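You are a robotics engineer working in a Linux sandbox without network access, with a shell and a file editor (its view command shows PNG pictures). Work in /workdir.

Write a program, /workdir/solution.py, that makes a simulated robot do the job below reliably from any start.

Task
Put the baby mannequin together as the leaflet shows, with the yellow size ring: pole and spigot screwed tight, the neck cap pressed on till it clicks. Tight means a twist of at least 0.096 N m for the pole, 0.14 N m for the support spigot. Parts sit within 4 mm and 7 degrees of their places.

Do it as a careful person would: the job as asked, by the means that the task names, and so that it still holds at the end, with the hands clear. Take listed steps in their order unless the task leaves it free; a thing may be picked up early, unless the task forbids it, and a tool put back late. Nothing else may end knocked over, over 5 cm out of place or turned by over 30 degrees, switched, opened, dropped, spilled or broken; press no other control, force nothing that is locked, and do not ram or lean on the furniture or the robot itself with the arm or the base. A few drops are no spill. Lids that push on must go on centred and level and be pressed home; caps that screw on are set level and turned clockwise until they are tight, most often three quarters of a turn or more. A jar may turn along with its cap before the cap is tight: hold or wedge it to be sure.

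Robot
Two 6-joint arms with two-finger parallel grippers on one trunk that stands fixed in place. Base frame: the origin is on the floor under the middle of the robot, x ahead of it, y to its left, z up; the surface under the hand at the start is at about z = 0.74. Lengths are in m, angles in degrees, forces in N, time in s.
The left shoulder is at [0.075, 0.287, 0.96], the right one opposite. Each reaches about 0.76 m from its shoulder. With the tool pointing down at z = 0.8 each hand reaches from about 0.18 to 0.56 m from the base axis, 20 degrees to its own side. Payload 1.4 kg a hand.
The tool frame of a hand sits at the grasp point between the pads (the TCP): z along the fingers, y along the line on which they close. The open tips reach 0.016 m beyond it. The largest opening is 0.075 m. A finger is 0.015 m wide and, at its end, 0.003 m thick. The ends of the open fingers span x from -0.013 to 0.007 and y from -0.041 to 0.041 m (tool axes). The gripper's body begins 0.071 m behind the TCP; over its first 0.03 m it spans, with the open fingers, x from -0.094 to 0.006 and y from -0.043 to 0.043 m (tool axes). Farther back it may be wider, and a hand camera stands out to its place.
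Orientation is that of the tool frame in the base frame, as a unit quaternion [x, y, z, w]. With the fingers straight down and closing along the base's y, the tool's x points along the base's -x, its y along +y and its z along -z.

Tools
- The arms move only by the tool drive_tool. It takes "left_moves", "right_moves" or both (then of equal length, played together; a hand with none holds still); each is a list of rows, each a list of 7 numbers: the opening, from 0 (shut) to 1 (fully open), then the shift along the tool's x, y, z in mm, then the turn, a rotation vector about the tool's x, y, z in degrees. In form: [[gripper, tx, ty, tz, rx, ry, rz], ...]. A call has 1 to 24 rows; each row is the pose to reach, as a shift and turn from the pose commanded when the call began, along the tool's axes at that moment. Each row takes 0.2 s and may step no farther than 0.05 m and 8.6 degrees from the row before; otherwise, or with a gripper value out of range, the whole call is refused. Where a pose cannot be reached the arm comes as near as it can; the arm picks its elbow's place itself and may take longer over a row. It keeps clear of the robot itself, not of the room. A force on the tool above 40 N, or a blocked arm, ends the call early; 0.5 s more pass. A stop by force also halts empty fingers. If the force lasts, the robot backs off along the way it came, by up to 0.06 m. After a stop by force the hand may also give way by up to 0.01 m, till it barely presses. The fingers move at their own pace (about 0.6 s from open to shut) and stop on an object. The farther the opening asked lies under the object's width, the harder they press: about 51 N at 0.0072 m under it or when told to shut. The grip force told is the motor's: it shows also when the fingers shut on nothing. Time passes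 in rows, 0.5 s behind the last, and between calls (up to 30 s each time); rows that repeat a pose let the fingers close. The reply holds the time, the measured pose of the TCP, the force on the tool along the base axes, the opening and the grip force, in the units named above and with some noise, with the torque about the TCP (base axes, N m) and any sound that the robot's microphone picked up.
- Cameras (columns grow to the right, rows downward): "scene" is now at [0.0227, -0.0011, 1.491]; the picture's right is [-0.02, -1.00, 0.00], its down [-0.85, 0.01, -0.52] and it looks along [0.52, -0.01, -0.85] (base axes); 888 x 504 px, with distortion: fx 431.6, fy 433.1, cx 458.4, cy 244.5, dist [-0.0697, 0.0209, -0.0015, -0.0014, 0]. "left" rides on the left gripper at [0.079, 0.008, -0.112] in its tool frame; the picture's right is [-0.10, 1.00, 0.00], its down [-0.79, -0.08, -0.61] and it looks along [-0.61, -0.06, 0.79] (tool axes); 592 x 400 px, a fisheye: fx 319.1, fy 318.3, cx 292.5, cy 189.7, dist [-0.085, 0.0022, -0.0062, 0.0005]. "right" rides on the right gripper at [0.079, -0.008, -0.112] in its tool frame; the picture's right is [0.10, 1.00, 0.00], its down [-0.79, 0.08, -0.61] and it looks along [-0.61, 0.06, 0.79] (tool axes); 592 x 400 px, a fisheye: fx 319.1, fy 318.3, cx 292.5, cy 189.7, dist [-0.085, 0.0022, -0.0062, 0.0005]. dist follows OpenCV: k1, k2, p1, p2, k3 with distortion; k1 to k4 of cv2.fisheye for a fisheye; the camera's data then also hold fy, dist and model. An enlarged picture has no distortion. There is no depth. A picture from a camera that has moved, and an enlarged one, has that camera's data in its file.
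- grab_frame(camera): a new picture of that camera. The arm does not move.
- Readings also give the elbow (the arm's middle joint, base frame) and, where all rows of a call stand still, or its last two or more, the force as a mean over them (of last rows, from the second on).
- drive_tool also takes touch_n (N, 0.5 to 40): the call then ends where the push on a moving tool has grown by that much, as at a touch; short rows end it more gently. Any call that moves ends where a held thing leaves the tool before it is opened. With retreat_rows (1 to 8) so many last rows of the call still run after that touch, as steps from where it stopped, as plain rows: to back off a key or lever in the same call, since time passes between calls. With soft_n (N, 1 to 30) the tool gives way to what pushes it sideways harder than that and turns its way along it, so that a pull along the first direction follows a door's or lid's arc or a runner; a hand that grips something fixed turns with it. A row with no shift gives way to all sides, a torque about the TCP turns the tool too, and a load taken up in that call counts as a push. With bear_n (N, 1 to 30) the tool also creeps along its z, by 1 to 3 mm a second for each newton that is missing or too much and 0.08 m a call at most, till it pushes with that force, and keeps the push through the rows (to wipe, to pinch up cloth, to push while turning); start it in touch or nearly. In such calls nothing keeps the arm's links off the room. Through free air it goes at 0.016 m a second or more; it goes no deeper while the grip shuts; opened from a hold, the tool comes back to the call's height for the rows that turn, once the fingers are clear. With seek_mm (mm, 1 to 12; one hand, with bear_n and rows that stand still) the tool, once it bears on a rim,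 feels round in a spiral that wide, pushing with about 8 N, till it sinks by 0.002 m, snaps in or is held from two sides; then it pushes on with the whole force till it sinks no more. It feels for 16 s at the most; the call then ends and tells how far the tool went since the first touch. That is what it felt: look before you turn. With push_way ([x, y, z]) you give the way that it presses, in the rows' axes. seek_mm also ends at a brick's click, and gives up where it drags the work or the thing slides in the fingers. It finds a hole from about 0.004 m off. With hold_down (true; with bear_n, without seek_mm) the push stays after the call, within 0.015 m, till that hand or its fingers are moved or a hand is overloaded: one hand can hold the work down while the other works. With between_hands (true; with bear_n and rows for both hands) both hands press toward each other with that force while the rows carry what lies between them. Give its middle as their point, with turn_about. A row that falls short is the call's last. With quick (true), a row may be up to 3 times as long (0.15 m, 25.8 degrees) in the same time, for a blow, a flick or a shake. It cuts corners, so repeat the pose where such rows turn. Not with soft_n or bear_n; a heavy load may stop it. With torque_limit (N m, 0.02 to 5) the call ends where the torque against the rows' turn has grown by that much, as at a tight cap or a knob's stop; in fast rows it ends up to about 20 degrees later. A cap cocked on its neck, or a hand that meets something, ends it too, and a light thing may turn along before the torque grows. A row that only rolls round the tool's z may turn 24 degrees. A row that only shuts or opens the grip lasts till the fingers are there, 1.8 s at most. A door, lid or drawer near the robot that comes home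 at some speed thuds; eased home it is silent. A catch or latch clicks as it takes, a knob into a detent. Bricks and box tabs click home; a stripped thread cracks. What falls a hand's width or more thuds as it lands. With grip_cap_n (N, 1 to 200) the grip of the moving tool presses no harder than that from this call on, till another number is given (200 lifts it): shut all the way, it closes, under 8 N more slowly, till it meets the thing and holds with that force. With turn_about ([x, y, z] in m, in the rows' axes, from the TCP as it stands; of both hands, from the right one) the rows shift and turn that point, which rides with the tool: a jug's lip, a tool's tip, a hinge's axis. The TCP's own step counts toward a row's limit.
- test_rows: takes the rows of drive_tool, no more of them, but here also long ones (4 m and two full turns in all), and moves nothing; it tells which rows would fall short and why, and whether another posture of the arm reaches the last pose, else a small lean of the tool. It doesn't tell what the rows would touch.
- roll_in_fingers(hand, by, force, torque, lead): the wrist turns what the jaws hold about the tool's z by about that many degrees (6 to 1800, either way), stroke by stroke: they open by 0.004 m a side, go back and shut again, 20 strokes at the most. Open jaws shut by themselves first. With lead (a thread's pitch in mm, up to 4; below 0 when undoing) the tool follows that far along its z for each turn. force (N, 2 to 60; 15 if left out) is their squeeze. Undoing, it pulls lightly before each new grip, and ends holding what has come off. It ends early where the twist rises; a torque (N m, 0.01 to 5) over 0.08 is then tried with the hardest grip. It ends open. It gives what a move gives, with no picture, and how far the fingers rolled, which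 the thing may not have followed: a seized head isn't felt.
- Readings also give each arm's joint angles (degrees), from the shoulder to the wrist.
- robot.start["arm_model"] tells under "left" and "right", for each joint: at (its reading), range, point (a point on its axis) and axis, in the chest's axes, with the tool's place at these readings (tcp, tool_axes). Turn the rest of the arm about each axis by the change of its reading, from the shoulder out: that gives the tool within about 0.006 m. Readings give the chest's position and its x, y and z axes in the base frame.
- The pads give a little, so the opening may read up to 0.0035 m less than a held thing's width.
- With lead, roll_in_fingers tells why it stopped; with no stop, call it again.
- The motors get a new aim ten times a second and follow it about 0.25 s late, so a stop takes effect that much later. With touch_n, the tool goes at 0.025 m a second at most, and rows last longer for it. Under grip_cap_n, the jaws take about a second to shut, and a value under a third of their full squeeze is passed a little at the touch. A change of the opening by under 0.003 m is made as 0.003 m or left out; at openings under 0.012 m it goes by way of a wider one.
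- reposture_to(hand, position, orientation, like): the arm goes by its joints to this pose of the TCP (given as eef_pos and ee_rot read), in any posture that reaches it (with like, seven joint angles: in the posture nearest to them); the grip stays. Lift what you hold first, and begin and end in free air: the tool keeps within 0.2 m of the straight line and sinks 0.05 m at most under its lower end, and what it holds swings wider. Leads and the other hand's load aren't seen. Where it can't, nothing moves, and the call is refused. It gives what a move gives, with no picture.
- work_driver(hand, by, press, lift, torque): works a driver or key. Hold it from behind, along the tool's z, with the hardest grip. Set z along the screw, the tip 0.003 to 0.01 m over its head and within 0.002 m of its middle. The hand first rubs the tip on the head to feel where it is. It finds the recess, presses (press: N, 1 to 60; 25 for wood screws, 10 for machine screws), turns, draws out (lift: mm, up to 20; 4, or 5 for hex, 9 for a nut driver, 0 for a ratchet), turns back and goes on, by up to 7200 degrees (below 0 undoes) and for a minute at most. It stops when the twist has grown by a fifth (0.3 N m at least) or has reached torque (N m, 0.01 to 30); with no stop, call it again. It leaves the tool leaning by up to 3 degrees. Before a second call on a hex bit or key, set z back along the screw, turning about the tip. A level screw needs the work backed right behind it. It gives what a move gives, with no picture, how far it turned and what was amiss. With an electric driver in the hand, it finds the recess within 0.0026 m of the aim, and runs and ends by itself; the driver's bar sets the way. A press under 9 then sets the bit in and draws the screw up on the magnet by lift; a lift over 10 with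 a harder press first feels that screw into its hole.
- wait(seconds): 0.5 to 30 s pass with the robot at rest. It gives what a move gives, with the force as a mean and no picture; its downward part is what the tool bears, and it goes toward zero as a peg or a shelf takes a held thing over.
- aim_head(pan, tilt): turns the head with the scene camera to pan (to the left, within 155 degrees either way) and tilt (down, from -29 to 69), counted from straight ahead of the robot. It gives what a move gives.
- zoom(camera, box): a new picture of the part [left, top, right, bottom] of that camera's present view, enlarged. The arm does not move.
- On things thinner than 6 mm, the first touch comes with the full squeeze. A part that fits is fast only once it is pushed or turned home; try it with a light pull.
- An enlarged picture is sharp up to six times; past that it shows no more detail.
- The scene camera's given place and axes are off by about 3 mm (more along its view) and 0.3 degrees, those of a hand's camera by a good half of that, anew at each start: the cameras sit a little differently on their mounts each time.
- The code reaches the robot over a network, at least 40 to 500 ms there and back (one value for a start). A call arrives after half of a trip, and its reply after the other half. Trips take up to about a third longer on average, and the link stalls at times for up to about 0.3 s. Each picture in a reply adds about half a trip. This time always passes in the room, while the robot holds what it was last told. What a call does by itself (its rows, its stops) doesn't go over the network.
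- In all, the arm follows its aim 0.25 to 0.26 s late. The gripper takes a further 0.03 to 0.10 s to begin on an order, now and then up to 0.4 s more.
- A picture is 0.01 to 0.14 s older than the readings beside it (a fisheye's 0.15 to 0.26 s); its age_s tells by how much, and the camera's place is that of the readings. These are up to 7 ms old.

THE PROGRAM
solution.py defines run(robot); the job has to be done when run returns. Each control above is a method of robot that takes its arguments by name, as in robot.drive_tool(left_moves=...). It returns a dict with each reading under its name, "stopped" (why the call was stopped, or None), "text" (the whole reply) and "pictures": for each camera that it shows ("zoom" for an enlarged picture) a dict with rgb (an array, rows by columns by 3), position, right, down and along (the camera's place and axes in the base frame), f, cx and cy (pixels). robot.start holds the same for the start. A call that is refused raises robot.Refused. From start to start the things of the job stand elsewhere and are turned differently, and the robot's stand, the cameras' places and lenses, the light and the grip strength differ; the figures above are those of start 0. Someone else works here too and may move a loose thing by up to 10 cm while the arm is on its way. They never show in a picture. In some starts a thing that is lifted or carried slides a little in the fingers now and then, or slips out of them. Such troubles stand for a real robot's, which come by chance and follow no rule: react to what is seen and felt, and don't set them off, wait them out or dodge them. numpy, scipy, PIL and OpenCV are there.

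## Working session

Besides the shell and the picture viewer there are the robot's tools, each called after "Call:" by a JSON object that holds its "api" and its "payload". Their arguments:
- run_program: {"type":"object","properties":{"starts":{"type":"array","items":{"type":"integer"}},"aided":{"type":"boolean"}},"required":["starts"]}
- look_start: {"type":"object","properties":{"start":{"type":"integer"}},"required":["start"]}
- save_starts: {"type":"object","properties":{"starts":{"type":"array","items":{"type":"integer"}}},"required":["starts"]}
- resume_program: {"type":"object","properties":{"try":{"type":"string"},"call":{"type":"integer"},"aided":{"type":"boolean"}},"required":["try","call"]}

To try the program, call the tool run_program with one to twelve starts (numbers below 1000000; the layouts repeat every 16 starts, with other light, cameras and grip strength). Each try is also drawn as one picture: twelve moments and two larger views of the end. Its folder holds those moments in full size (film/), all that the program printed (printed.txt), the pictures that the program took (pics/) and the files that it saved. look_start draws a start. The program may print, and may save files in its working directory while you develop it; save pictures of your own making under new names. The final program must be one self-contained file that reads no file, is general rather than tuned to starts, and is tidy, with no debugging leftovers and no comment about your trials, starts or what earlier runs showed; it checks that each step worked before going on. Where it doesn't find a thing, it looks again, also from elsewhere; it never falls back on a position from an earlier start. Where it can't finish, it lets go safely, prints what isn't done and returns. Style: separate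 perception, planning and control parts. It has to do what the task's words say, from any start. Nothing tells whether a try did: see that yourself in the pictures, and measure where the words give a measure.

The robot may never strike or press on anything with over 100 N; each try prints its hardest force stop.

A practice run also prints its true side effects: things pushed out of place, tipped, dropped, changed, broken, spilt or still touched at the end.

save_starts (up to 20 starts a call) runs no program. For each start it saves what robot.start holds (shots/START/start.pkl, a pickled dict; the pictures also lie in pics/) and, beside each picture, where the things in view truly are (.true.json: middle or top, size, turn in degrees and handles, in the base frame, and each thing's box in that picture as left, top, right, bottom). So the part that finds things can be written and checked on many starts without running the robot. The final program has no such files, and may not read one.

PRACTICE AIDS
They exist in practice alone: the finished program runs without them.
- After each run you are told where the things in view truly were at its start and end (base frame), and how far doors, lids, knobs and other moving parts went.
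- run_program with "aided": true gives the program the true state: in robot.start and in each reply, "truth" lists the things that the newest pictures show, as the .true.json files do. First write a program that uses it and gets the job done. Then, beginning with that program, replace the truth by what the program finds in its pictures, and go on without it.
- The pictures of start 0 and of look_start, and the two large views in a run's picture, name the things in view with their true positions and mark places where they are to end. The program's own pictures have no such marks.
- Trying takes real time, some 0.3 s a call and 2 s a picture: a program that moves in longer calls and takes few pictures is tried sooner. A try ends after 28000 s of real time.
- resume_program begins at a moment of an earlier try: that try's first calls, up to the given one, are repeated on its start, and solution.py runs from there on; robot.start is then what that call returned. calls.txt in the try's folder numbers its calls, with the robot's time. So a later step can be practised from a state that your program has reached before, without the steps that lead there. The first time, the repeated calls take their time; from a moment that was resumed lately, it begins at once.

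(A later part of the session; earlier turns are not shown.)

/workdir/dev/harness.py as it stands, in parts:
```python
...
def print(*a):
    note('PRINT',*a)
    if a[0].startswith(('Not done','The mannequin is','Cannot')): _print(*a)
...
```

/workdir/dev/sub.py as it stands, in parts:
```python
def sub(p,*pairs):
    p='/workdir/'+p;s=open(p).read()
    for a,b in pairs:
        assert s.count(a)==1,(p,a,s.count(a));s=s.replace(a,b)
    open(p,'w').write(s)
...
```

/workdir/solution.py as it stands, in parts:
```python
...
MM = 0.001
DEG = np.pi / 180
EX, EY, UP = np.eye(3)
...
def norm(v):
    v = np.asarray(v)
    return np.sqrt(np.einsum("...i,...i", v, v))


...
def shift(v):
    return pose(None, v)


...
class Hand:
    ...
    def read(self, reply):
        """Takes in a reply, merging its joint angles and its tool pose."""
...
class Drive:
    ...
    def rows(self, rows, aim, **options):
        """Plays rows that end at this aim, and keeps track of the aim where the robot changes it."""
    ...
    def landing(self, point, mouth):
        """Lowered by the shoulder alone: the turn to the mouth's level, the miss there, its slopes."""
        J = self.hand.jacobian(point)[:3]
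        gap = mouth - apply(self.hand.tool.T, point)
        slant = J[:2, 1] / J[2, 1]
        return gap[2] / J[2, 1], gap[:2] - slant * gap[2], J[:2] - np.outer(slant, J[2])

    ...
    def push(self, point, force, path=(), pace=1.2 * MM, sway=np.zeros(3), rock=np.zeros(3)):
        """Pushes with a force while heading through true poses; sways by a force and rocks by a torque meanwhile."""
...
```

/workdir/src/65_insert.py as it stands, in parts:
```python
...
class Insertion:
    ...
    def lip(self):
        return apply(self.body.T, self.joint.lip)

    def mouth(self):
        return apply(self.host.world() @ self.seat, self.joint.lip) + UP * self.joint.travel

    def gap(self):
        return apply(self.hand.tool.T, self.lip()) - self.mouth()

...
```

```bash
cd /workdir; ls; cat dev/build.sh; awk 'length>120 {print FILENAME": "FNR": "$0}' src/*.py
```

```text
dev
exp
pics
runs
shots
solution.py
src
src_030
src_033
src_035
src_036
src_039
start0
#!/bin/bash
# dev/build.sh [experiment.py]: solution.py = src + harness (+ experiment);  dev/build.sh final: src without the dev lines
cd /workdir
if [ "$1" = final ]; then cat src/*.py | grep -v -E '^\s*(note|report|mark|heard|gaps|planned|stage)\(' > solution.py
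else cat src/*.py dev/harness.py $1 > solution.py; fi
python -c "import ast;ast.parse(open('solution.py').read())"
src/46_find.py: 205:         middles = middles + random.normal(0, 0.5 * shape.radius, middles.shape) * random.random((len(middles), 1)) * (1, 1, 0)
src/47_cell.py: 186:         """Tells whether a part that was let go has come along with the hand, at one of these poses in the tool's frame."""
src/47_cell.py: 252:         note("  reconsider", [round(o[0], 2) for o in offers], best.support, same, truth(self, body), truth(self, best.body))
src/50_room.py: 176:         shares = np.interp(np.linspace(rows[0], rows[-1], int(rows[-1] - rows[0]) + 2), rows, np.linspace(0, 1, len(way)))
src/52_grasps.py: 69:             + [(T @ shift((MM, 0, -depth * MM)), length * MM, 2.0 + depth / 20) for T in across for depth in (10, 12.5)])
src/55_plans.py: 225:         """Poses in which a part can rest on the table: near both hands, with room round it, not behind the mannequin."""
src/55_plans.py: 338:             alike = [(np.abs(held - hold.T).max((1, 2)) < 0.05) & (h == h[k - n]) for hold, k in ((first, a), (second, b))]
src/65_insert.py: 84:             if not 0 < self.gap()[2] < 2 * self.HOVER or norm(drive.landing(self.lip(), self.mouth() + aim)[1]) > 6 * MM:
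src/65_insert.py: 130:                 self.drive.push(self.lip(), -joint.force * (sticks + 1) / 4 * UP, path, 0.5 * MM, rock=0.35 * next(axes))
src/70_skills.py: 52:             note("  stroke", turned / 2 / np.pi, np.array(torques[-(count - left + 1):]), self.hand.width / MM, truth(self.cell, self.body), truth(self.cell, self.foot))
src/80_job.py: 108:         if body.name != "cap" and (body.T[2, 3] - seat[2, 3] > 3.5 * MM if in_line else off > 5 * MM or askew > 7 * DEG):
```

```bash
cd /workdir; wc -l src/*.py; cat dev/lint.py; for f in src/*.py; do echo "== $f"; head -c 300 $f | head -5 | cat -A | cut -c1-100; echo ...; tail -n 3 $f | cat -A | cut -c1-100; done
```

```text
   120 src/00_head.py
   115 src/10_shapes.py
    85 src/15_parts.py
    27 src/16_rests.py
    93 src/18_kin.py
   317 src/20_fit.py
   205 src/45_hand.py
   271 src/46_find.py
   278 src/47_cell.py
   177 src/50_room.py
   101 src/52_grasps.py
    44 src/53_joints.py
   522 src/55_plans.py
   196 src/60_motion.py
   193 src/65_insert.py
   292 src/70_skills.py
   182 src/80_job.py
  3218 total
import ast,builtins,symtable,sys,re
src=open(sys.argv[1] if len(sys.argv)>1 else '/workdir/solution.py').read()
top=symtable.symtable(src,'s','exec');G={s.get_name() for s in top.get_symbols() if s.is_assigned() or s.is_imported() or s.is_namespace()}|set(dir(builtins))
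def walk(t):
    for s in t.get_symbols():
        if s.is_global() and s.get_name() not in G: print('undefined',s.get_name(),'in',t.get_name())
    for c in t.get_children(): walk(c)
walk(top)
tree=ast.parse(src);defs={n.name for n in ast.walk(tree) if isinstance(n,(ast.FunctionDef,ast.ClassDef))}
stored={n.attr for n in ast.walk(tree) if isinstance(n,ast.Attribute) and isinstance(n.ctx,ast.Store)}|{n.id for n in ast.walk(tree) if isinstance(n,ast.Name) and isinstance(n.ctx,ast.Store)}
used={n.attr for n in ast.walk(tree) if isinstance(n,ast.Attribute) and isinstance(n.ctx,ast.Load)}|{n.id for n in ast.walk(tree) if isinstance(n,ast.Name) and isinstance(n.ctx,ast.Load)}
import numpy as np,cv2,itertools,scipy.spatial as sp,functools,contextlib,copy,collections
ext=set()
for m in (np,np.ndarray,np.linalg,np.random,np.random.Generator,np.maximum,cv2,itertools,sp.cKDTree,sp.transform.Rotation,list,dict,str,set,functools,contextlib,copy,collections.Counter): ext|=set(dir(m))
print('unknown attrs',sorted({n.attr for n in ast.walk(tree) if isinstance(n,ast.Attribute)}-defs-stored-ext))
print('unused',sorted((defs|stored)-used-{'__init__','_'}))
== src/00_head.py
"""Puts the baby mannequin together as its leaflet shows.$
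$
Perception fits the things' shapes to the pictures, which also tells where the hands truly are.$
Planning chooses the grasps, the stops on the table, the hand-overs and the arms' ways.$
Control moves the arms, fits the parts onto each other an
...
def yaw_of(T):$
    return np.arctan2(T[1, 0], T[0, 0])$
$
== src/10_shapes.py
$
# ======================================================================================$
# Shapes of the things (all measures in mm)$
# ======================================================================================$
$
...
@functools.cache$
def cloud(shape, spacing=2.5 * MM):$
    return shape.surface(min(int(shape.areas.sum() / spacing ** 2), 20000))[0]$
== src/15_parts.py
$
def ring(material, sections, sides=32):$
    return loft(material, sections + sections[:1], sides)$
$
$
...
    rings = [[(high, t, z), (low, t, z), (low, 0, z), (high, 0, z)] for z, low, high, t in FINGER]$
    rings = np.array([[np.mean(rings[0], 0)] * 4, *rings, [np.mean(rings[-1], 0)] * 4]) * MM$
    return Shape((BLACK, rings if side > 0 else (rings * [1, -1, 1])[:, ::-1]))$
== src/16_rests.py
$
$
def resting(shape, down):$
    """The pose in which a shape lies on the table with this side down, its middle over the origin."
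    R = rot(swing(down, -UP)) if down[2] < 0.999 else rot(EX * np.pi)$
...
LYING = ("arm", "pole", "spigot")$
RINGS = ("cover", "yellow", "blue")$
FLAT = ("foot", "holder", "board", "yellow", "blue", "cover")$
== src/18_kin.py
$
# ======================================================================================$
# The arm's linkage$
# ======================================================================================$
$
...
                lever = centre - apply(links[j], self.POINTS[j])$
                torques[j] += np.cross(lever, -9.81 * mass * UP) @ links[j][:3, :3] @ self.axes[j]$
        return torques$
== src/20_fit.py
$
# ======================================================================================$
# Perception: fitting shapes to the edges in pictures$
# ======================================================================================$
$
...
        shown = sum(e.trust.sum() for e in self.edges if body in (None, *e.body.chain()))$
        return self.support(body)[0] if shown > 12 else 0.5$
$
== src/45_hand.py
$
# ======================================================================================$
# Perception: where a hand truly is$
# ======================================================================================$
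$
...
        sets = [(frames[i], b) for i, b in LINK_BALLS.items()] + [(frames[5] @ self.linkage.tool, on
        centres = [b[:, :3] @ np.swapaxes(T[..., :3, :3], -1, -2) + T[..., None, :3, 3] for T, b in 
        return apply(self.base(), np.concatenate(centres, -2)), np.concatenate([b[:, 3] for _, b in 
== src/46_find.py
$
# ======================================================================================$
# Perception: finding the things$
# ======================================================================================$
$
...
        self.known.append(body)$
        for evidence in self.evidence:$
            evidence.add(body)$
== src/47_cell.py
$
# ======================================================================================$
# Perception: keeping track of the hands and the things$
# ======================================================================================$
$
...
        if fit.support()[0] > 0.55:$
            hand.mount = view.T$
        return fit.support()[0] > 0.55$
== src/50_room.py
$
# ======================================================================================$
# Planning: clearance and paths$
# ======================================================================================$
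$
...
        rows = np.cumsum(self.length(way[1], way[0]) / (gaps.clip(2 * MM) + 8 * MM))$
        shares = np.interp(np.linspace(rows[0], rows[-1], int(rows[-1] - rows[0]) + 2), rows, np.lin
        return a + shares[1:, None] * (b - a)$
== src/52_grasps.py
$
# ======================================================================================$
# Planning: how the parts can lie and be held$
# ======================================================================================$
$
...
    ("neck", 24, round_grasps(54, 22, 11, range(-60, 66, 5)) + far_grasps(54, 22, (-2, 4, 9), range(
    ("cap", 24, round_grasps(22.5, 21.5, 8.5, range(-60, 66, 5)) + far_grasps(22.5, 16, (0, 4), rang
GRASPS["blue"] = GRASPS["yellow"]$
== src/53_joints.py
$
# ======================================================================================$
# Planning: how the parts go together$
# ======================================================================================$
$
...
    """The poses in which a part is home on its host; the hip is to face the robot."""$
    T = host.world() @ (spins(2) if name == "arm" else spins(1)) @ JOINTS[name].seat$
    return poses(rot(UP * np.pi / 2), T[:, :3, 3]) if name == "hip" else T$
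== src/55_plans.py
$
# ======================================================================================$
# Planning: which hand takes a part, how, and by which stops and hand-overs$
# ======================================================================================$
$
...
        if best[2] - best[3] < 40 * DEG:$
            raise Trouble(f"no hand can turn the {body.name}")$
        return best[1:]$
== src/60_motion.py
$
# ======================================================================================$
# Control: moving the arms$
# ======================================================================================$
$
...
    def set_grip(self, opening, **options):$
        self.grip = float(np.clip(opening / OPEN, 0, 1))$
        self.rows([[self.grip, 0, 0, 0, 0, 0, 0]], self.aim, **options)$
== src/65_insert.py
$
$
# ======================================================================================$
# Control: joining the parts$
# ======================================================================================$
...
            self.withdraw()$
            raise$
        raise Trouble(f"the {self.body.name} does not go on")$
== src/70_skills.py
$
$
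class Screwing:$
    """Turns a part that stands on its thread, stroke by stroke, till it is tight."""$
    OPENING, BEARING = 0.044, 4.0$
...
            if self.planner.room(hand).gap(hand.actual(), tool_balls(hand.width)) < 0.015:$
                self.back_off(hand)$
        self.park(hand)$
== src/80_job.py
$
$
# ======================================================================================$
# The job$
# ======================================================================================$
...
        print(f"Cannot go on: {trouble}.")$
    left = [name for name, _ in assembly.undone()]$
    print("Not done: " + ", ".join(left) + "." if left else "The mannequin is put together.")$
```

```bash
cd /workdir; for p in "46_find 200 208" "47_cell 184 190" "50_room 170 177" "52_grasps 62 70" "55_plans 223 228" "55_plans 335 341" "65_insert 80 88" "65_insert 126 133" "80_job 102 112" "10_shapes 105 115"; do set -- $p; echo "== $1"; sed -n "$2,$3p" src/$1.py; done
```

```text
== 46_find
    def guesses(self, name, tilted):
        """The poses that explain the most: as the thing usually rests, or tilted anyhow."""
        shape, random = SHAPES[name], self.random
        relief = cv2.erode(self.table.relief(self.known), disc(3))
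        middles, eyes = self._seeds(shape, 3000 if tilted else 1500)
        middles = middles + random.normal(0, 0.5 * shape.radius, middles.shape) * random.random((len(middles), 1)) * (1, 1, 0)
        rests = random.choice(np.array(RESTS[name])[:, :3, :3], len(middles))
        R = rotations(UP, random.uniform(0, 2 * np.pi, len(middles))) @ rests
        if tilted and len(R):
== 47_cell

    def clings(self, body, hand, places, view):
        """Tells whether a part that was let go has come along with the hand, at one of these poses in the tool's frame."""
        needed = max(Sighting(self, [view], [body], (), 5 * MM).credits[body] + 0.2, 0.6)
        for T in places if needed < 0.8 else ():
            with body.supposed(hand.tool, T):
                if Sighting(self, [view], [body], (), 4 * MM, 1, in_hand=4 * MM).credits[body] > needed:
== 50_room
        return path

    def paced(self, a, b):
        way = self.between(a, b)
        gaps = minimum_filter1d(self.room.gap(way, self.on_tool), 5)
        rows = np.cumsum(self.length(way[1], way[0]) / (gaps.clip(2 * MM) + 8 * MM))
        shares = np.interp(np.linspace(rows[0], rows[-1], int(rows[-1] - rows[0]) + 2), rows, np.linspace(0, 1, len(way)))
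        return a + shares[1:, None] * (b - a)
== 52_grasps

def rod_grasps(width, length, butt):
    """From the top or the side near the top end; else by the butt, or between the two ends."""
    across = [pose(rot(EX * way * np.pi / 2), UP * length / 2 * MM) for way in (1, -1)]
    return (round_grasps(width, 38, 12, (0, 15, 30))
            + side_grasps(width, 36, (45, 52, 60, 70, 80, 90, 100, 110, 120, 135))
            + side_grasps(butt, 12, (45, 60, 90, 120, 135), 1.0)
            + [(T @ shift((MM, 0, -depth * MM)), length * MM, 2.0 + depth / 20) for T in across for depth in (10, 12.5)])

== 55_plans

    def free_places(self, body, count=6, away=None, lasting=True):
        """Poses in which a part can rest on the table: near both hands, with room round it, not behind the mannequin."""
        table, foot = self.cell.table, self.cell.named("foot")[0]
        spare = table.spare([b for b in self.cell.things if b is not body and not self.cell.holder_of(b)])
        spots = np.mgrid[0.34:0.64:0.01, -0.5:0.5:0.01, 0:1].reshape(3, -1).T
== 55_plans
            first, second = (Hold(hands[h[k - n]], held[k - n], 0) for k in (a, b))
            if tools_gap(first.T, second.T, OPEN) > 0.012 and self.meeting(first, second, source.rooms) is not None:
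                return True
            alike = [(np.abs(held - hold.T).max((1, 2)) < 0.05) & (h == h[k - n]) for hold, k in ((first, a), (second, b))]
            graph[n:, n:][np.ix_(*alike)] += 0.5
            graph[a, b] = np.inf
            return False
== 65_insert
        drive, joint = self.drive, self.joint
        drive.reach(self.tool(aim + UP * max(self.gap()[2], 0.02), joint.tilt), self.lip(), 6 * MM, 0.006)
        J = self.hand.jacobian(self.lip())[:3, 1]
        for _ in range(3):
            if not 0 < self.gap()[2] < 2 * self.HOVER or norm(drive.landing(self.lip(), self.mouth() + aim)[1]) > 6 * MM:
                drive.reach(self.tool(aim + J / J[2] * self.HOVER, joint.tilt), self.lip(), 3 * MM, 0.005)
            self.look()
            gaps(self, "hover")
            if norm(drive.landing(self.lip(), self.mouth() + aim)[1]) < 1.4 * joint.within:
== 65_insert
        while sticks < 4:
            depth = self.gap()[2]
            path = [self.tool(aside + UP * max(depth - (6 if sticks else 10) * MM, -joint.travel - 2 * MM))]
            if sticks:
                self.drive.push(self.lip(), -joint.force * (sticks + 1) / 4 * UP, path, 0.5 * MM, rock=0.35 * next(axes))
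            else:
                self.drive.push(self.lip(), -0.5 * UP, path, 2.5 * MM)
            gaps(self, f"slid {sticks}")
== 80_job
            member.unsettle()
        body.loosen(2, 2.5)
        places = [seat] + [shift(UP * height) @ seat] * bool(height > 4 * MM)
        in_line = cell.align(cell.views_of(body, hand), body, host, places, hand)
        off, askew = norm(apply(body.T - seat, body.shape.centre)), angle(body.T[:3, 2], UP)
        note("  seat", in_line, off / MM, askew / DEG, truth(cell, body), truth(cell, host))
        if body.name != "cap" and (body.T[2, 3] - seat[2, 3] > 3.5 * MM if in_line else off > 5 * MM or askew > 7 * DEG):
            body.join(None)
            raise Trouble(f"the {body.name} is not home")
        body.T, body.spread = seat, body.slack()

== 10_shapes
        q = self.quads[faces]
        t = np.where(norm(q[:, 0] - q[:, 1])[:, None] < 1e-9, np.sqrt(t), t)
        t = np.where(norm(q[:, 2] - q[:, 3])[:, None] < 1e-9, 1 - np.sqrt(t), t)
        low, high = q[:, 0] + s * (q[:, 1] - q[:, 0]), q[:, 3] + s * (q[:, 2] - q[:, 3])
        return low + t * (high - low), faces



@functools.cache
def cloud(shape, spacing=2.5 * MM):
    return shape.surface(min(int(shape.areas.sum() / spacing ** 2), 20000))[0]
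```

```bash
cd /workdir; cat > /tmp/cos.py <<'E'
import sys,glob,re
sys.path.insert(0,'dev')
from sub import sub
sub('src/46_find.py',("""        middles = middles + random.normal(0, 0.5 * shape.radius, middles.shape) * random.random((len(middles), 1)) * (1, 1, 0)
""","""        scatter = random.normal(0, 0.5 * shape.radius, middles.shape) * random.random((len(middles), 1))
        middles = middles + scatter * (1, 1, 0)
"""))
sub('src/47_cell.py',('''"""Tells whether a part that was let go has come along with the hand, at one of these poses in the tool's frame."""''','''"""Tells whether a part that was let go has come along with the hand, at one of these poses in its frame."""'''))
sub('src/50_room.py',("""        shares = np.interp(np.linspace(rows[0], rows[-1], int(rows[-1] - rows[0]) + 2), rows, np.linspace(0, 1, len(way)))
""","""        even = np.linspace(rows[0], rows[-1], int(rows[-1] - rows[0]) + 2)
        shares = np.interp(even, rows, np.linspace(0, 1, len(way)))
"""))
sub('src/52_grasps.py',("""            + [(T @ shift((MM, 0, -depth * MM)), length * MM, 2.0 + depth / 20) for T in across for depth in (10, 12.5)])
""","""            + [(T @ shift((MM, 0, -depth * MM)), length * MM, 2.0 + depth / 20)
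               for T in across for depth in (10, 12.5)])
"""))
sub('src/55_plans.py',('''"""Poses in which a part can rest on the table: near both hands, with room round it, not behind the mannequin."""''','''"""Poses for a part to rest on the table: near both hands, with room round it, not behind the mannequin."""'''),
("""            alike = [(np.abs(held - hold.T).max((1, 2)) < 0.05) & (h == h[k - n]) for hold, k in ((first, a), (second, b))]
""","""            alike = [(np.abs(held - hold.T).max((1, 2)) < 0.05) & (h == h[k - n])
                     for hold, k in ((first, a), (second, b))]
"""))
sub('src/65_insert.py',("""            if not 0 < self.gap()[2] < 2 * self.HOVER or norm(drive.landing(self.lip(), self.mouth() + aim)[1]) > 6 * MM:
""","""            hovering = 0 < self.gap()[2] < 2 * self.HOVER
            if not hovering or norm(drive.landing(self.lip(), self.mouth() + aim)[1]) > 6 * MM:
"""),
("""                self.drive.push(self.lip(), -joint.force * (sticks + 1) / 4 * UP, path, 0.5 * MM, rock=0.35 * next(axes))
""","""                force = -joint.force * (sticks + 1) / 4 * UP
                self.drive.push(self.lip(), force, path, 0.5 * MM, rock=0.35 * next(axes))
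"""))
sub('src/80_job.py',("""        if body.name != "cap" and (body.T[2, 3] - seat[2, 3] > 3.5 * MM if in_line else off > 5 * MM or askew > 7 * DEG):
""","""        proud = body.T[2, 3] - seat[2, 3] > 3.5 * MM if in_line else off > 5 * MM or askew > 7 * DEG
        if proud and body.name != "cap":
"""))
files=sorted(glob.glob('src/*.py'))
for i,f in enumerate(files):
    s=open(f).read().strip('\n')+'\n'
    s=re.sub(r'\n{4,}','\n\n\n',s)
    if i: s='\n\n'+s
    open(f,'w').write(s)
E
python /tmp/cos.py; dev/build.sh final; python dev/lint.py; awk 'length>120 {print FILENAME": "FNR": "$0}' solution.py; python - <<'E'
import re
s=open('/workdir/solution.py').read()
print(len(re.findall(r'\n{4,}',s)), len(s.splitlines()))
L=s.splitlines()
for i,l in enumerate(L):
    if re.match(r'(def |class |@)',l) and not L[i-1].startswith('@') and (L[i-1] or L[i-2]) : print(i,l, '|', L[i-2][:30])
E
python -m pycodestyle --max-line-length=120 solution.py 2>&1 | head; python -m pyflakes solution.py 2>&1 | head
```

```text
unknown attrs ['Refused', 'grab_frame', 'zoom']
unused []
0 3205
44 def norm(v): | # ============================
353 def rotations(axis, angles): | # ============================
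764 def balls(*rows): | # ============================
1242 class Sighting: | # ============================
1695 def spins(count): | # ============================
1798 class Joint: | # ============================
1843 def stations(tools, rise=0.04): | # ============================
2364 class Drive: | # ============================
2559 class Insertion: | # ============================
2804 class Handling: | # ============================
3033 class Assembly: | # ============================
python3.13: No module named pycodestyle
python3.13: No module named pyflakes
```

```bash
cd /workdir; grep -n '#' solution.py | grep -v '=====' | cut -c1-170; grep -n -i -E 'trial|start [0-9]|earlier|debug|truth|open\(|pickle|time\.' solution.py | cut -c1-150; sed -n 1,42p solution.py
```

```text
37:# What a step may end with: besides troubles, a computation that fails on degenerate data.
42:# Geometry
123:# Shapes of the things (all measures in mm)
261:# The sections of a mannequin arm: offset from the tab's face, half length, half width, height.
311:# The sections of a finger in the tool frame: z, from x, to x, thickness.
341:# In how many ways a thing that is not round looks the same about its z.
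343:# Turned so, the pole looks the same but for its stud.
351:# The arm's linkage
445:# Perception: fitting shapes to the edges in pictures
448:# Usual colour of each material as (warmth = log R/B, log brightness), the table's being zero.
762:# Perception: where a hand truly is
773:# Balls (x, y, z, radius) that cover the links, the gripper's body and one finger.
968:# Perception: finding the things
971:# For each material, the range of warmth, brightness and greenness in which it shows, the table's being zero.
978:# How far glare widens these ranges downward and upward.
980:# How much less warm each material may look in deep shade.
982:# How well a spot counts as explained by each material, whatever it looks like.
1105:# A guess after its fit: its rank, the share of its outline that was found, the area it explains, and if that will do.
1240:# Perception: keeping track of the hands and the things
1514:# Planning: clearance and paths
1693:# Planning: how the parts can lie and be held
1796:# Planning: how the parts go together
1829:# For the screwed parts: the twist that counts as tight (N m), and the height at which they are turned.
1841:# Planning: which hand takes a part, how, and by which stops and hand-overs
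2362:# Control: moving the arms
2368:    # How far each joint trails its aim by friction, how much more for each N m on it, and how much it sags for each.
2372:    # How far beyond that a short pulse has to go to move the joint.
2557:# Control: joining the parts
2802:# Control: handling the parts
3031:# The job
2223:        earlier, ghosts = [name for name in ORDER[:ORDER.index(body.name)] if name not in hosts], []
2224:        for name in earlier + ["arm"] * (body.name == "arm"):
2227:        return self.rooms([body] + [b for b in self.cell.things if b.name in earlier], ghosts)
"""Puts the baby mannequin together as its leaflet shows.

Perception fits the things' shapes to the pictures, which also tells where the hands truly are.
Planning chooses the grasps, the stops on the table, the hand-overs and the arms' ways.
Control moves the arms, fits the parts onto each other and screws them tight.
The job takes the leaflet's steps in order, checks each, and does again what has not worked.
"""
import contextlib
import copy
import functools
import itertools
from collections import Counter, namedtuple

import cv2
import numpy as np
from scipy.ndimage import minimum_filter1d
from scipy.sparse.csgraph import dijkstra
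from scipy.spatial import cKDTree
from scipy.spatial.distance import cdist
from scipy.spatial.transform import Rotation

TABLE_Z = 0.74
MM = 0.001
DEG = np.pi / 180
EX, EY, UP = np.eye(3)
HANDS = ("left", "right")


class Trouble(Exception):
    """A step did not work out."""


class Stopped(Trouble):
    """The robot ended a move early."""


# What a step may end with: besides troubles, a computation that fails on degenerate data.
MISHAPS = (Trouble, ValueError)


# ======================================================================================
# Geometry
```

```bash
cd /workdir; rm -rf src_040; cp -r src src_040; cp solution.py final_040.py; md5sum solution.py; df -h /workdir | tail -1; du -sh runs
```

```text
309be1dd756603e59a6ffa9b9fe21a8b  solution.py
/dev/vda        252G   16G   66G  20% /
14G	runs
```

Call:
{"api": "run_program", "payload": {"starts": [122,123,124,125,126], "aided": false}}

```text
start 122: the program ran to its end; ended at 1638 s after 1137 calls; force stops 0; side effects: none; picture: runs/040_start122/film.png
truly, at the start (base frame, m): mannequin foot middle [0.471, 0.12, 0.756], turned 179.0 degrees; cover ring middle [0.632, 0.173, 0.746], turned -161.0 degrees; yellow size ring middle [0.598, -0.34, 0.749], turned 140.0 degrees; hip piece middle [0.405, 0.323, 0.807], turned -88.0 degrees; waist piece middle [0.573, 0.324, 0.787], turned -9.0 degrees; chest piece middle [0.484, 0.575, 0.809], turned 42.0 degrees; neck piece middle [0.4, -0.34, 0.761], turned 38.0 degrees; mannequin arm middle [0.631, -0.267, 0.761], turned 153.0 degrees; mannequin arm middle [0.693, -0.014, 0.763], turned 4.0 degrees; pole middle [0.324, -0.26, 0.749], turned -12.0 degrees; support spigot middle [0.529, -0.306, 0.752], turned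 131.0 degrees; neck cap middle [0.671, -0.326, 0.753], turned 1.0 degrees; blue size ring middle [0.564, -0.223, 0.749], turned -67.0 degrees; returns tray middle [0.54, -0.73, 0.775], turned -86.0 degrees; peg board middle [0.382, -0.09, 0.752], turned -90.0 degrees
truly, at the end (base frame, m): mannequin foot middle [0.392, 0.095, 0.756], turned 94.0 degrees; cover ring middle [0.392, 0.094, 0.756], turned 128.0 degrees; yellow size ring middle [0.392, 0.094, 0.771], turned 120.0 degrees; hip piece middle [0.391, 0.095, 0.864], turned -89.0 degrees; waist piece middle [0.391, 0.095, 0.954], turned -89.0 degrees; chest piece middle [0.391, 0.096, 1.046], turned -90.0 degrees; neck piece middle [0.391, 0.096, 1.114], turned 157.0 degrees; mannequin arm middle [0.392, -0.016, 0.997], turned -90.0 degrees; mannequin arm middle [0.39, 0.208, 0.997], turned 90.0 degrees; neck cap middle [0.391, 0.096, 1.14], turned 50.0 degrees
The yellow: the yellow or the foot is not where it was.
The mannequin is put together.

start 123: the program ran to its end; ended at 2014 s after 1277 calls; force stops 0; side effects: none; picture: runs/040_start123/film.png
truly, at the start (base frame, m): mannequin foot middle [0.384, 0.008, 0.756], turned 76.0 degrees; cover ring middle [0.454, -0.147, 0.746], turned -92.0 degrees; yellow size ring middle [0.483, -0.456, 0.749], turned -16.0 degrees; hip piece middle [0.472, 0.216, 0.807], turned -100.0 degrees; waist piece middle [0.645, 0.004, 0.787], turned -47.0 degrees; chest piece middle [0.473, 0.379, 0.809], turned 178.0 degrees; neck piece middle [0.464, -0.352, 0.761], turned -179.0 degrees; mannequin arm middle [0.603, -0.13, 0.763], turned -128.0 degrees; mannequin arm middle [0.449, -0.072, 0.763], turned 101.0 degrees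; support spigot middle [0.582, -0.396, 0.752], turned -52.0 degrees; neck cap middle [0.365, -0.441, 0.753], turned -168.0 degrees; peg board middle [0.372, -0.189, 0.752], turned -88.0 degrees; blue size ring middle [0.472, -0.29, 0.749], turned -90.0 degrees; arm holder middle [0.562, -0.232, 0.817], turned -88.0 degrees
truly, at the end (base frame, m): mannequin foot middle [0.38, 0.006, 0.756], turned -15.0 degrees; cover ring middle [0.381, 0.006, 0.756], turned -80.0 degrees; yellow size ring middle [0.381, 0.006, 0.771], turned -42.0 degrees; hip piece middle [0.381, 0.006, 0.864], turned -73.0 degrees; waist piece middle [0.381, 0.006, 0.954], turned -72.0 degrees; chest piece middle [0.381, 0.006, 1.046], turned 108.0 degrees; neck piece middle [0.381, 0.007, 1.114], turned 169.0 degrees; mannequin arm middle [0.416, -0.101, 0.997], turned -72.0 degrees; mannequin arm middle [0.345, 0.112, 0.997], turned 108.0 degrees; neck cap middle [0.381, 0.007, 1.14], turned -54.0 degrees
The arm: the arm does not go on.
The arm: the arm does not go on.
The mannequin is put together.

start 124: the program ran to its end; ended at 1732 s after 994 calls; force stops 0; side effects: none; picture: runs/040_start124/film.png
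truly, at the start (base frame, m): mannequin foot middle [0.508, 0.225, 0.756], turned 5.0 degrees; cover ring middle [0.347, 0.228, 0.746], turned 176.0 degrees; yellow size ring middle [0.585, 0.086, 0.749], turned -106.0 degrees; hip piece middle [0.395, 0.421, 0.807], turned -78.0 degrees; waist piece middle [0.586, 0.43, 0.787], turned -163.0 degrees; chest piece middle [0.382, 0.604, 0.809], turned 17.0 degrees; neck piece middle [0.391, -0.253, 0.761], turned -157.0 degrees; mannequin arm middle [0.566, -0.169, 0.766], turned -51.0 degrees; mannequin arm middle [0.513, -0.078, 0.761], turned 26.0 degrees; pole middle [0.507, -0.2, 0.749], turned -158.0 degrees; support spigot middle [0.358, 0.284, 0.752], turned 118.0 degrees; neck cap middle [0.572, -0.244, 0.753], turned -123.0 degrees; returns tray middle [0.54, -0.63, 0.775], turned -86.0 degrees
truly, at the end (base frame, m): mannequin foot middle [0.474, 0.175, 0.756], turned -83.0 degrees; cover ring middle [0.474, 0.175, 0.756], turned 166.0 degrees; yellow size ring middle [0.474, 0.174, 0.771], turned 120.0 degrees; hip piece middle [0.475, 0.175, 0.864], turned -92.0 degrees; waist piece middle [0.474, 0.175, 0.954], turned -93.0 degrees; chest piece middle [0.475, 0.175, 1.046], turned -93.0 degrees; neck piece middle [0.475, 0.174, 1.114], turned -109.0 degrees; mannequin arm middle [0.469, 0.063, 0.997], turned -93.0 degrees; mannequin arm middle [0.481, 0.287, 0.997], turned 87.0 degrees; neck cap middle [0.475, 0.174, 1.14], turned -55.0 degrees; returns tray middle [0.54, -0.63, 0.775], turned -86.0 degrees
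The pole: the fingers have missed the pole.
The mannequin is put together.

start 125: the program ran to its end; ended at 2191 s after 1276 calls; force stops 0; side effects: none; picture: runs/040_start125/film.png
truly, at the start (base frame, m): mannequin foot middle [0.55, 0.12, 0.756], turned -90.0 degrees; cover ring middle [0.406, 0.054, 0.746], turned -18.0 degrees; yellow size ring middle [0.535, -0.077, 0.749], turned -23.0 degrees; hip piece middle [0.452, 0.33, 0.807], turned -84.0 degrees; waist piece middle [0.65, 0.321, 0.787], turned -129.0 degrees; chest piece middle [0.546, 0.555, 0.809], turned -150.0 degrees; neck piece middle [0.409, -0.219, 0.761], turned -100.0 degrees; mannequin arm middle [0.692, -0.309, 0.762], turned 130.0 degrees; mannequin arm middle [0.702, 0.04, 0.762], turned -106.0 degrees; pole middle [0.385, 0.003, 0.749], turned 136.0 degrees; support spigot middle [0.465, -0.067, 0.758], turned -45.0 degrees; neck cap middle [0.487, -0.314, 0.753], turned 108.0 degrees; peg board middle [0.416, -0.093, 0.752], turned -91.0 degrees; blue size ring middle [0.522, -0.19, 0.749], turned -90.0 degrees
truly, at the end (base frame, m): mannequin foot middle [0.437, 0.134, 0.756], turned 168.0 degrees; cover ring middle [0.438, 0.134, 0.756], turned -136.0 degrees; yellow size ring middle [0.437, 0.135, 0.771], turned -64.0 degrees; hip piece middle [0.437, 0.135, 0.864], turned -94.0 degrees; waist piece middle [0.437, 0.135, 0.954], turned -94.0 degrees; chest piece middle [0.437, 0.135, 1.046], turned 86.0 degrees; neck piece middle [0.438, 0.134, 1.114], turned -78.0 degrees; mannequin arm middle [0.429, 0.023, 0.997], turned -94.0 degrees; mannequin arm middle [0.446, 0.246, 0.997], turned 86.0 degrees; neck cap middle [0.438,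 0.134, 1.14], turned 156.0 degrees
The hip: the fingers do not get to the arm.
The mannequin is put together.

start 126: the program ran to its end; ended at 1701 s after 1033 calls; force stops 0; side effects: none; picture: runs/040_start126/film.png
truly, at the start (base frame, m): mannequin foot middle [0.464, 0.159, 0.756], turned -174.0 degrees; cover ring middle [0.633, -0.243, 0.746], turned -4.0 degrees; yellow size ring middle [0.415, -0.295, 0.749], turned 19.0 degrees; hip piece middle [0.494, 0.379, 0.807], turned -82.0 degrees; waist piece middle [0.701, 0.131, 0.787], turned -68.0 degrees; chest piece middle [0.473, 0.615, 0.809], turned 172.0 degrees; neck piece middle [0.379, -0.199, 0.761], turned -17.0 degrees; mannequin arm middle [0.687, -0.184, 0.761], turned -175.0 degrees; mannequin arm middle [0.551, -0.037, 0.766], turned -160.0 degrees; pole middle [0.317, -0.167, 0.749], turned -68.0 degrees; support spigot middle [0.671, -0.044, 0.752], turned 2.0 degrees; neck cap middle [0.515, -0.236, 0.753], turned 95.0 degrees; peg board middle [0.382, -0.04, 0.752], turned -90.0 degrees; returns tray middle [0.54, -0.68, 0.775], turned -86.0 degrees; arm holder middle [0.564, -0.104, 0.817], turned -88.0 degrees; blue size ring middle [0.472, -0.14, 0.749], turned -90.0 degrees
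truly, at the end (base frame, m): mannequin foot middle [0.458, 0.157, 0.756], turned 69.0 degrees; cover ring middle [0.458, 0.156, 0.756], turned -85.0 degrees; yellow size ring middle [0.458, 0.157, 0.771], turned -47.0 degrees; hip piece middle [0.458, 0.158, 0.864], turned -92.0 degrees; waist piece middle [0.458, 0.158, 0.954], turned -92.0 degrees; chest piece middle [0.457, 0.158, 1.046], turned 88.0 degrees; neck piece middle [0.458, 0.158, 1.114], turned 25.0 degrees; mannequin arm middle [0.452, 0.046, 0.997], turned -92.0 degrees; mannequin arm middle [0.462, 0.27, 0.997], turned 88.0 degrees; neck cap middle [0.458, 0.158, 1.14], turned 116.0 degrees
The pole: the pole has slipped out of the fingers.
The pole: the fingers do not get to the pole.
The waist: the fingers do not get to the waist.
The chest: the chest is not where it was.
The mannequin is put together.
```

```bash
cd /workdir; ls runs/040_start122 | head; ls runs/040_start122/film; for s in 122 123 124 125 126; do echo == $s; cat runs/040_start$s/printed.txt; grep -i -c -E 'thud|crack' runs/040_start$s/calls.txt; done; head -20 runs/040_start122/calls.txt | cut -c1-200
```

```text
calls.txt
film
film.png
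pics
printed.txt
solution.py
00_0s.png
01_48s.png
02_124s.png
03_240s.png
04_382s.png
05_538s.png
06_708s.png
07_875s.png
08_1001s.png
09_1235s.png
10_1511s.png
11_1638s.png
== 122
The yellow: the yellow or the foot is not where it was.
The mannequin is put together.
0
== 123
The arm: the arm does not go on.
The arm: the arm does not go on.
The mannequin is put together.
0
== 124
The pole: the fingers have missed the pole.
The mannequin is put together.
0
== 125
The hip: the fingers do not get to the arm.
The mannequin is put together.
0
== 126
The pole: the pole has slipped out of the fingers.
The pole: the fingers do not get to the pole.
The waist: the fingers do not get to the waist.
The chest: the chest is not where it was.
The mannequin is put together.
0
1 3.2 s drive_tool
2 6.2 s drive_tool
3 7.3 s aim_head
4 7.4 s grab_frame
5 7.5 s grab_frame
6 7.6 s grab_frame
7 7.7 s zoom
8 7.8 s zoom
9 7.8 s zoom
10 7.9 s zoom
11 8.0 s zoom
12 8.1 s zoom
13 8.2 s zoom
14 8.2 s zoom
15 8.3 s zoom
16 8.4 s zoom
17 8.5 s zoom
18 8.6 s zoom
19 26.8 s drive_tool
20 28.8 s drive_tool
```

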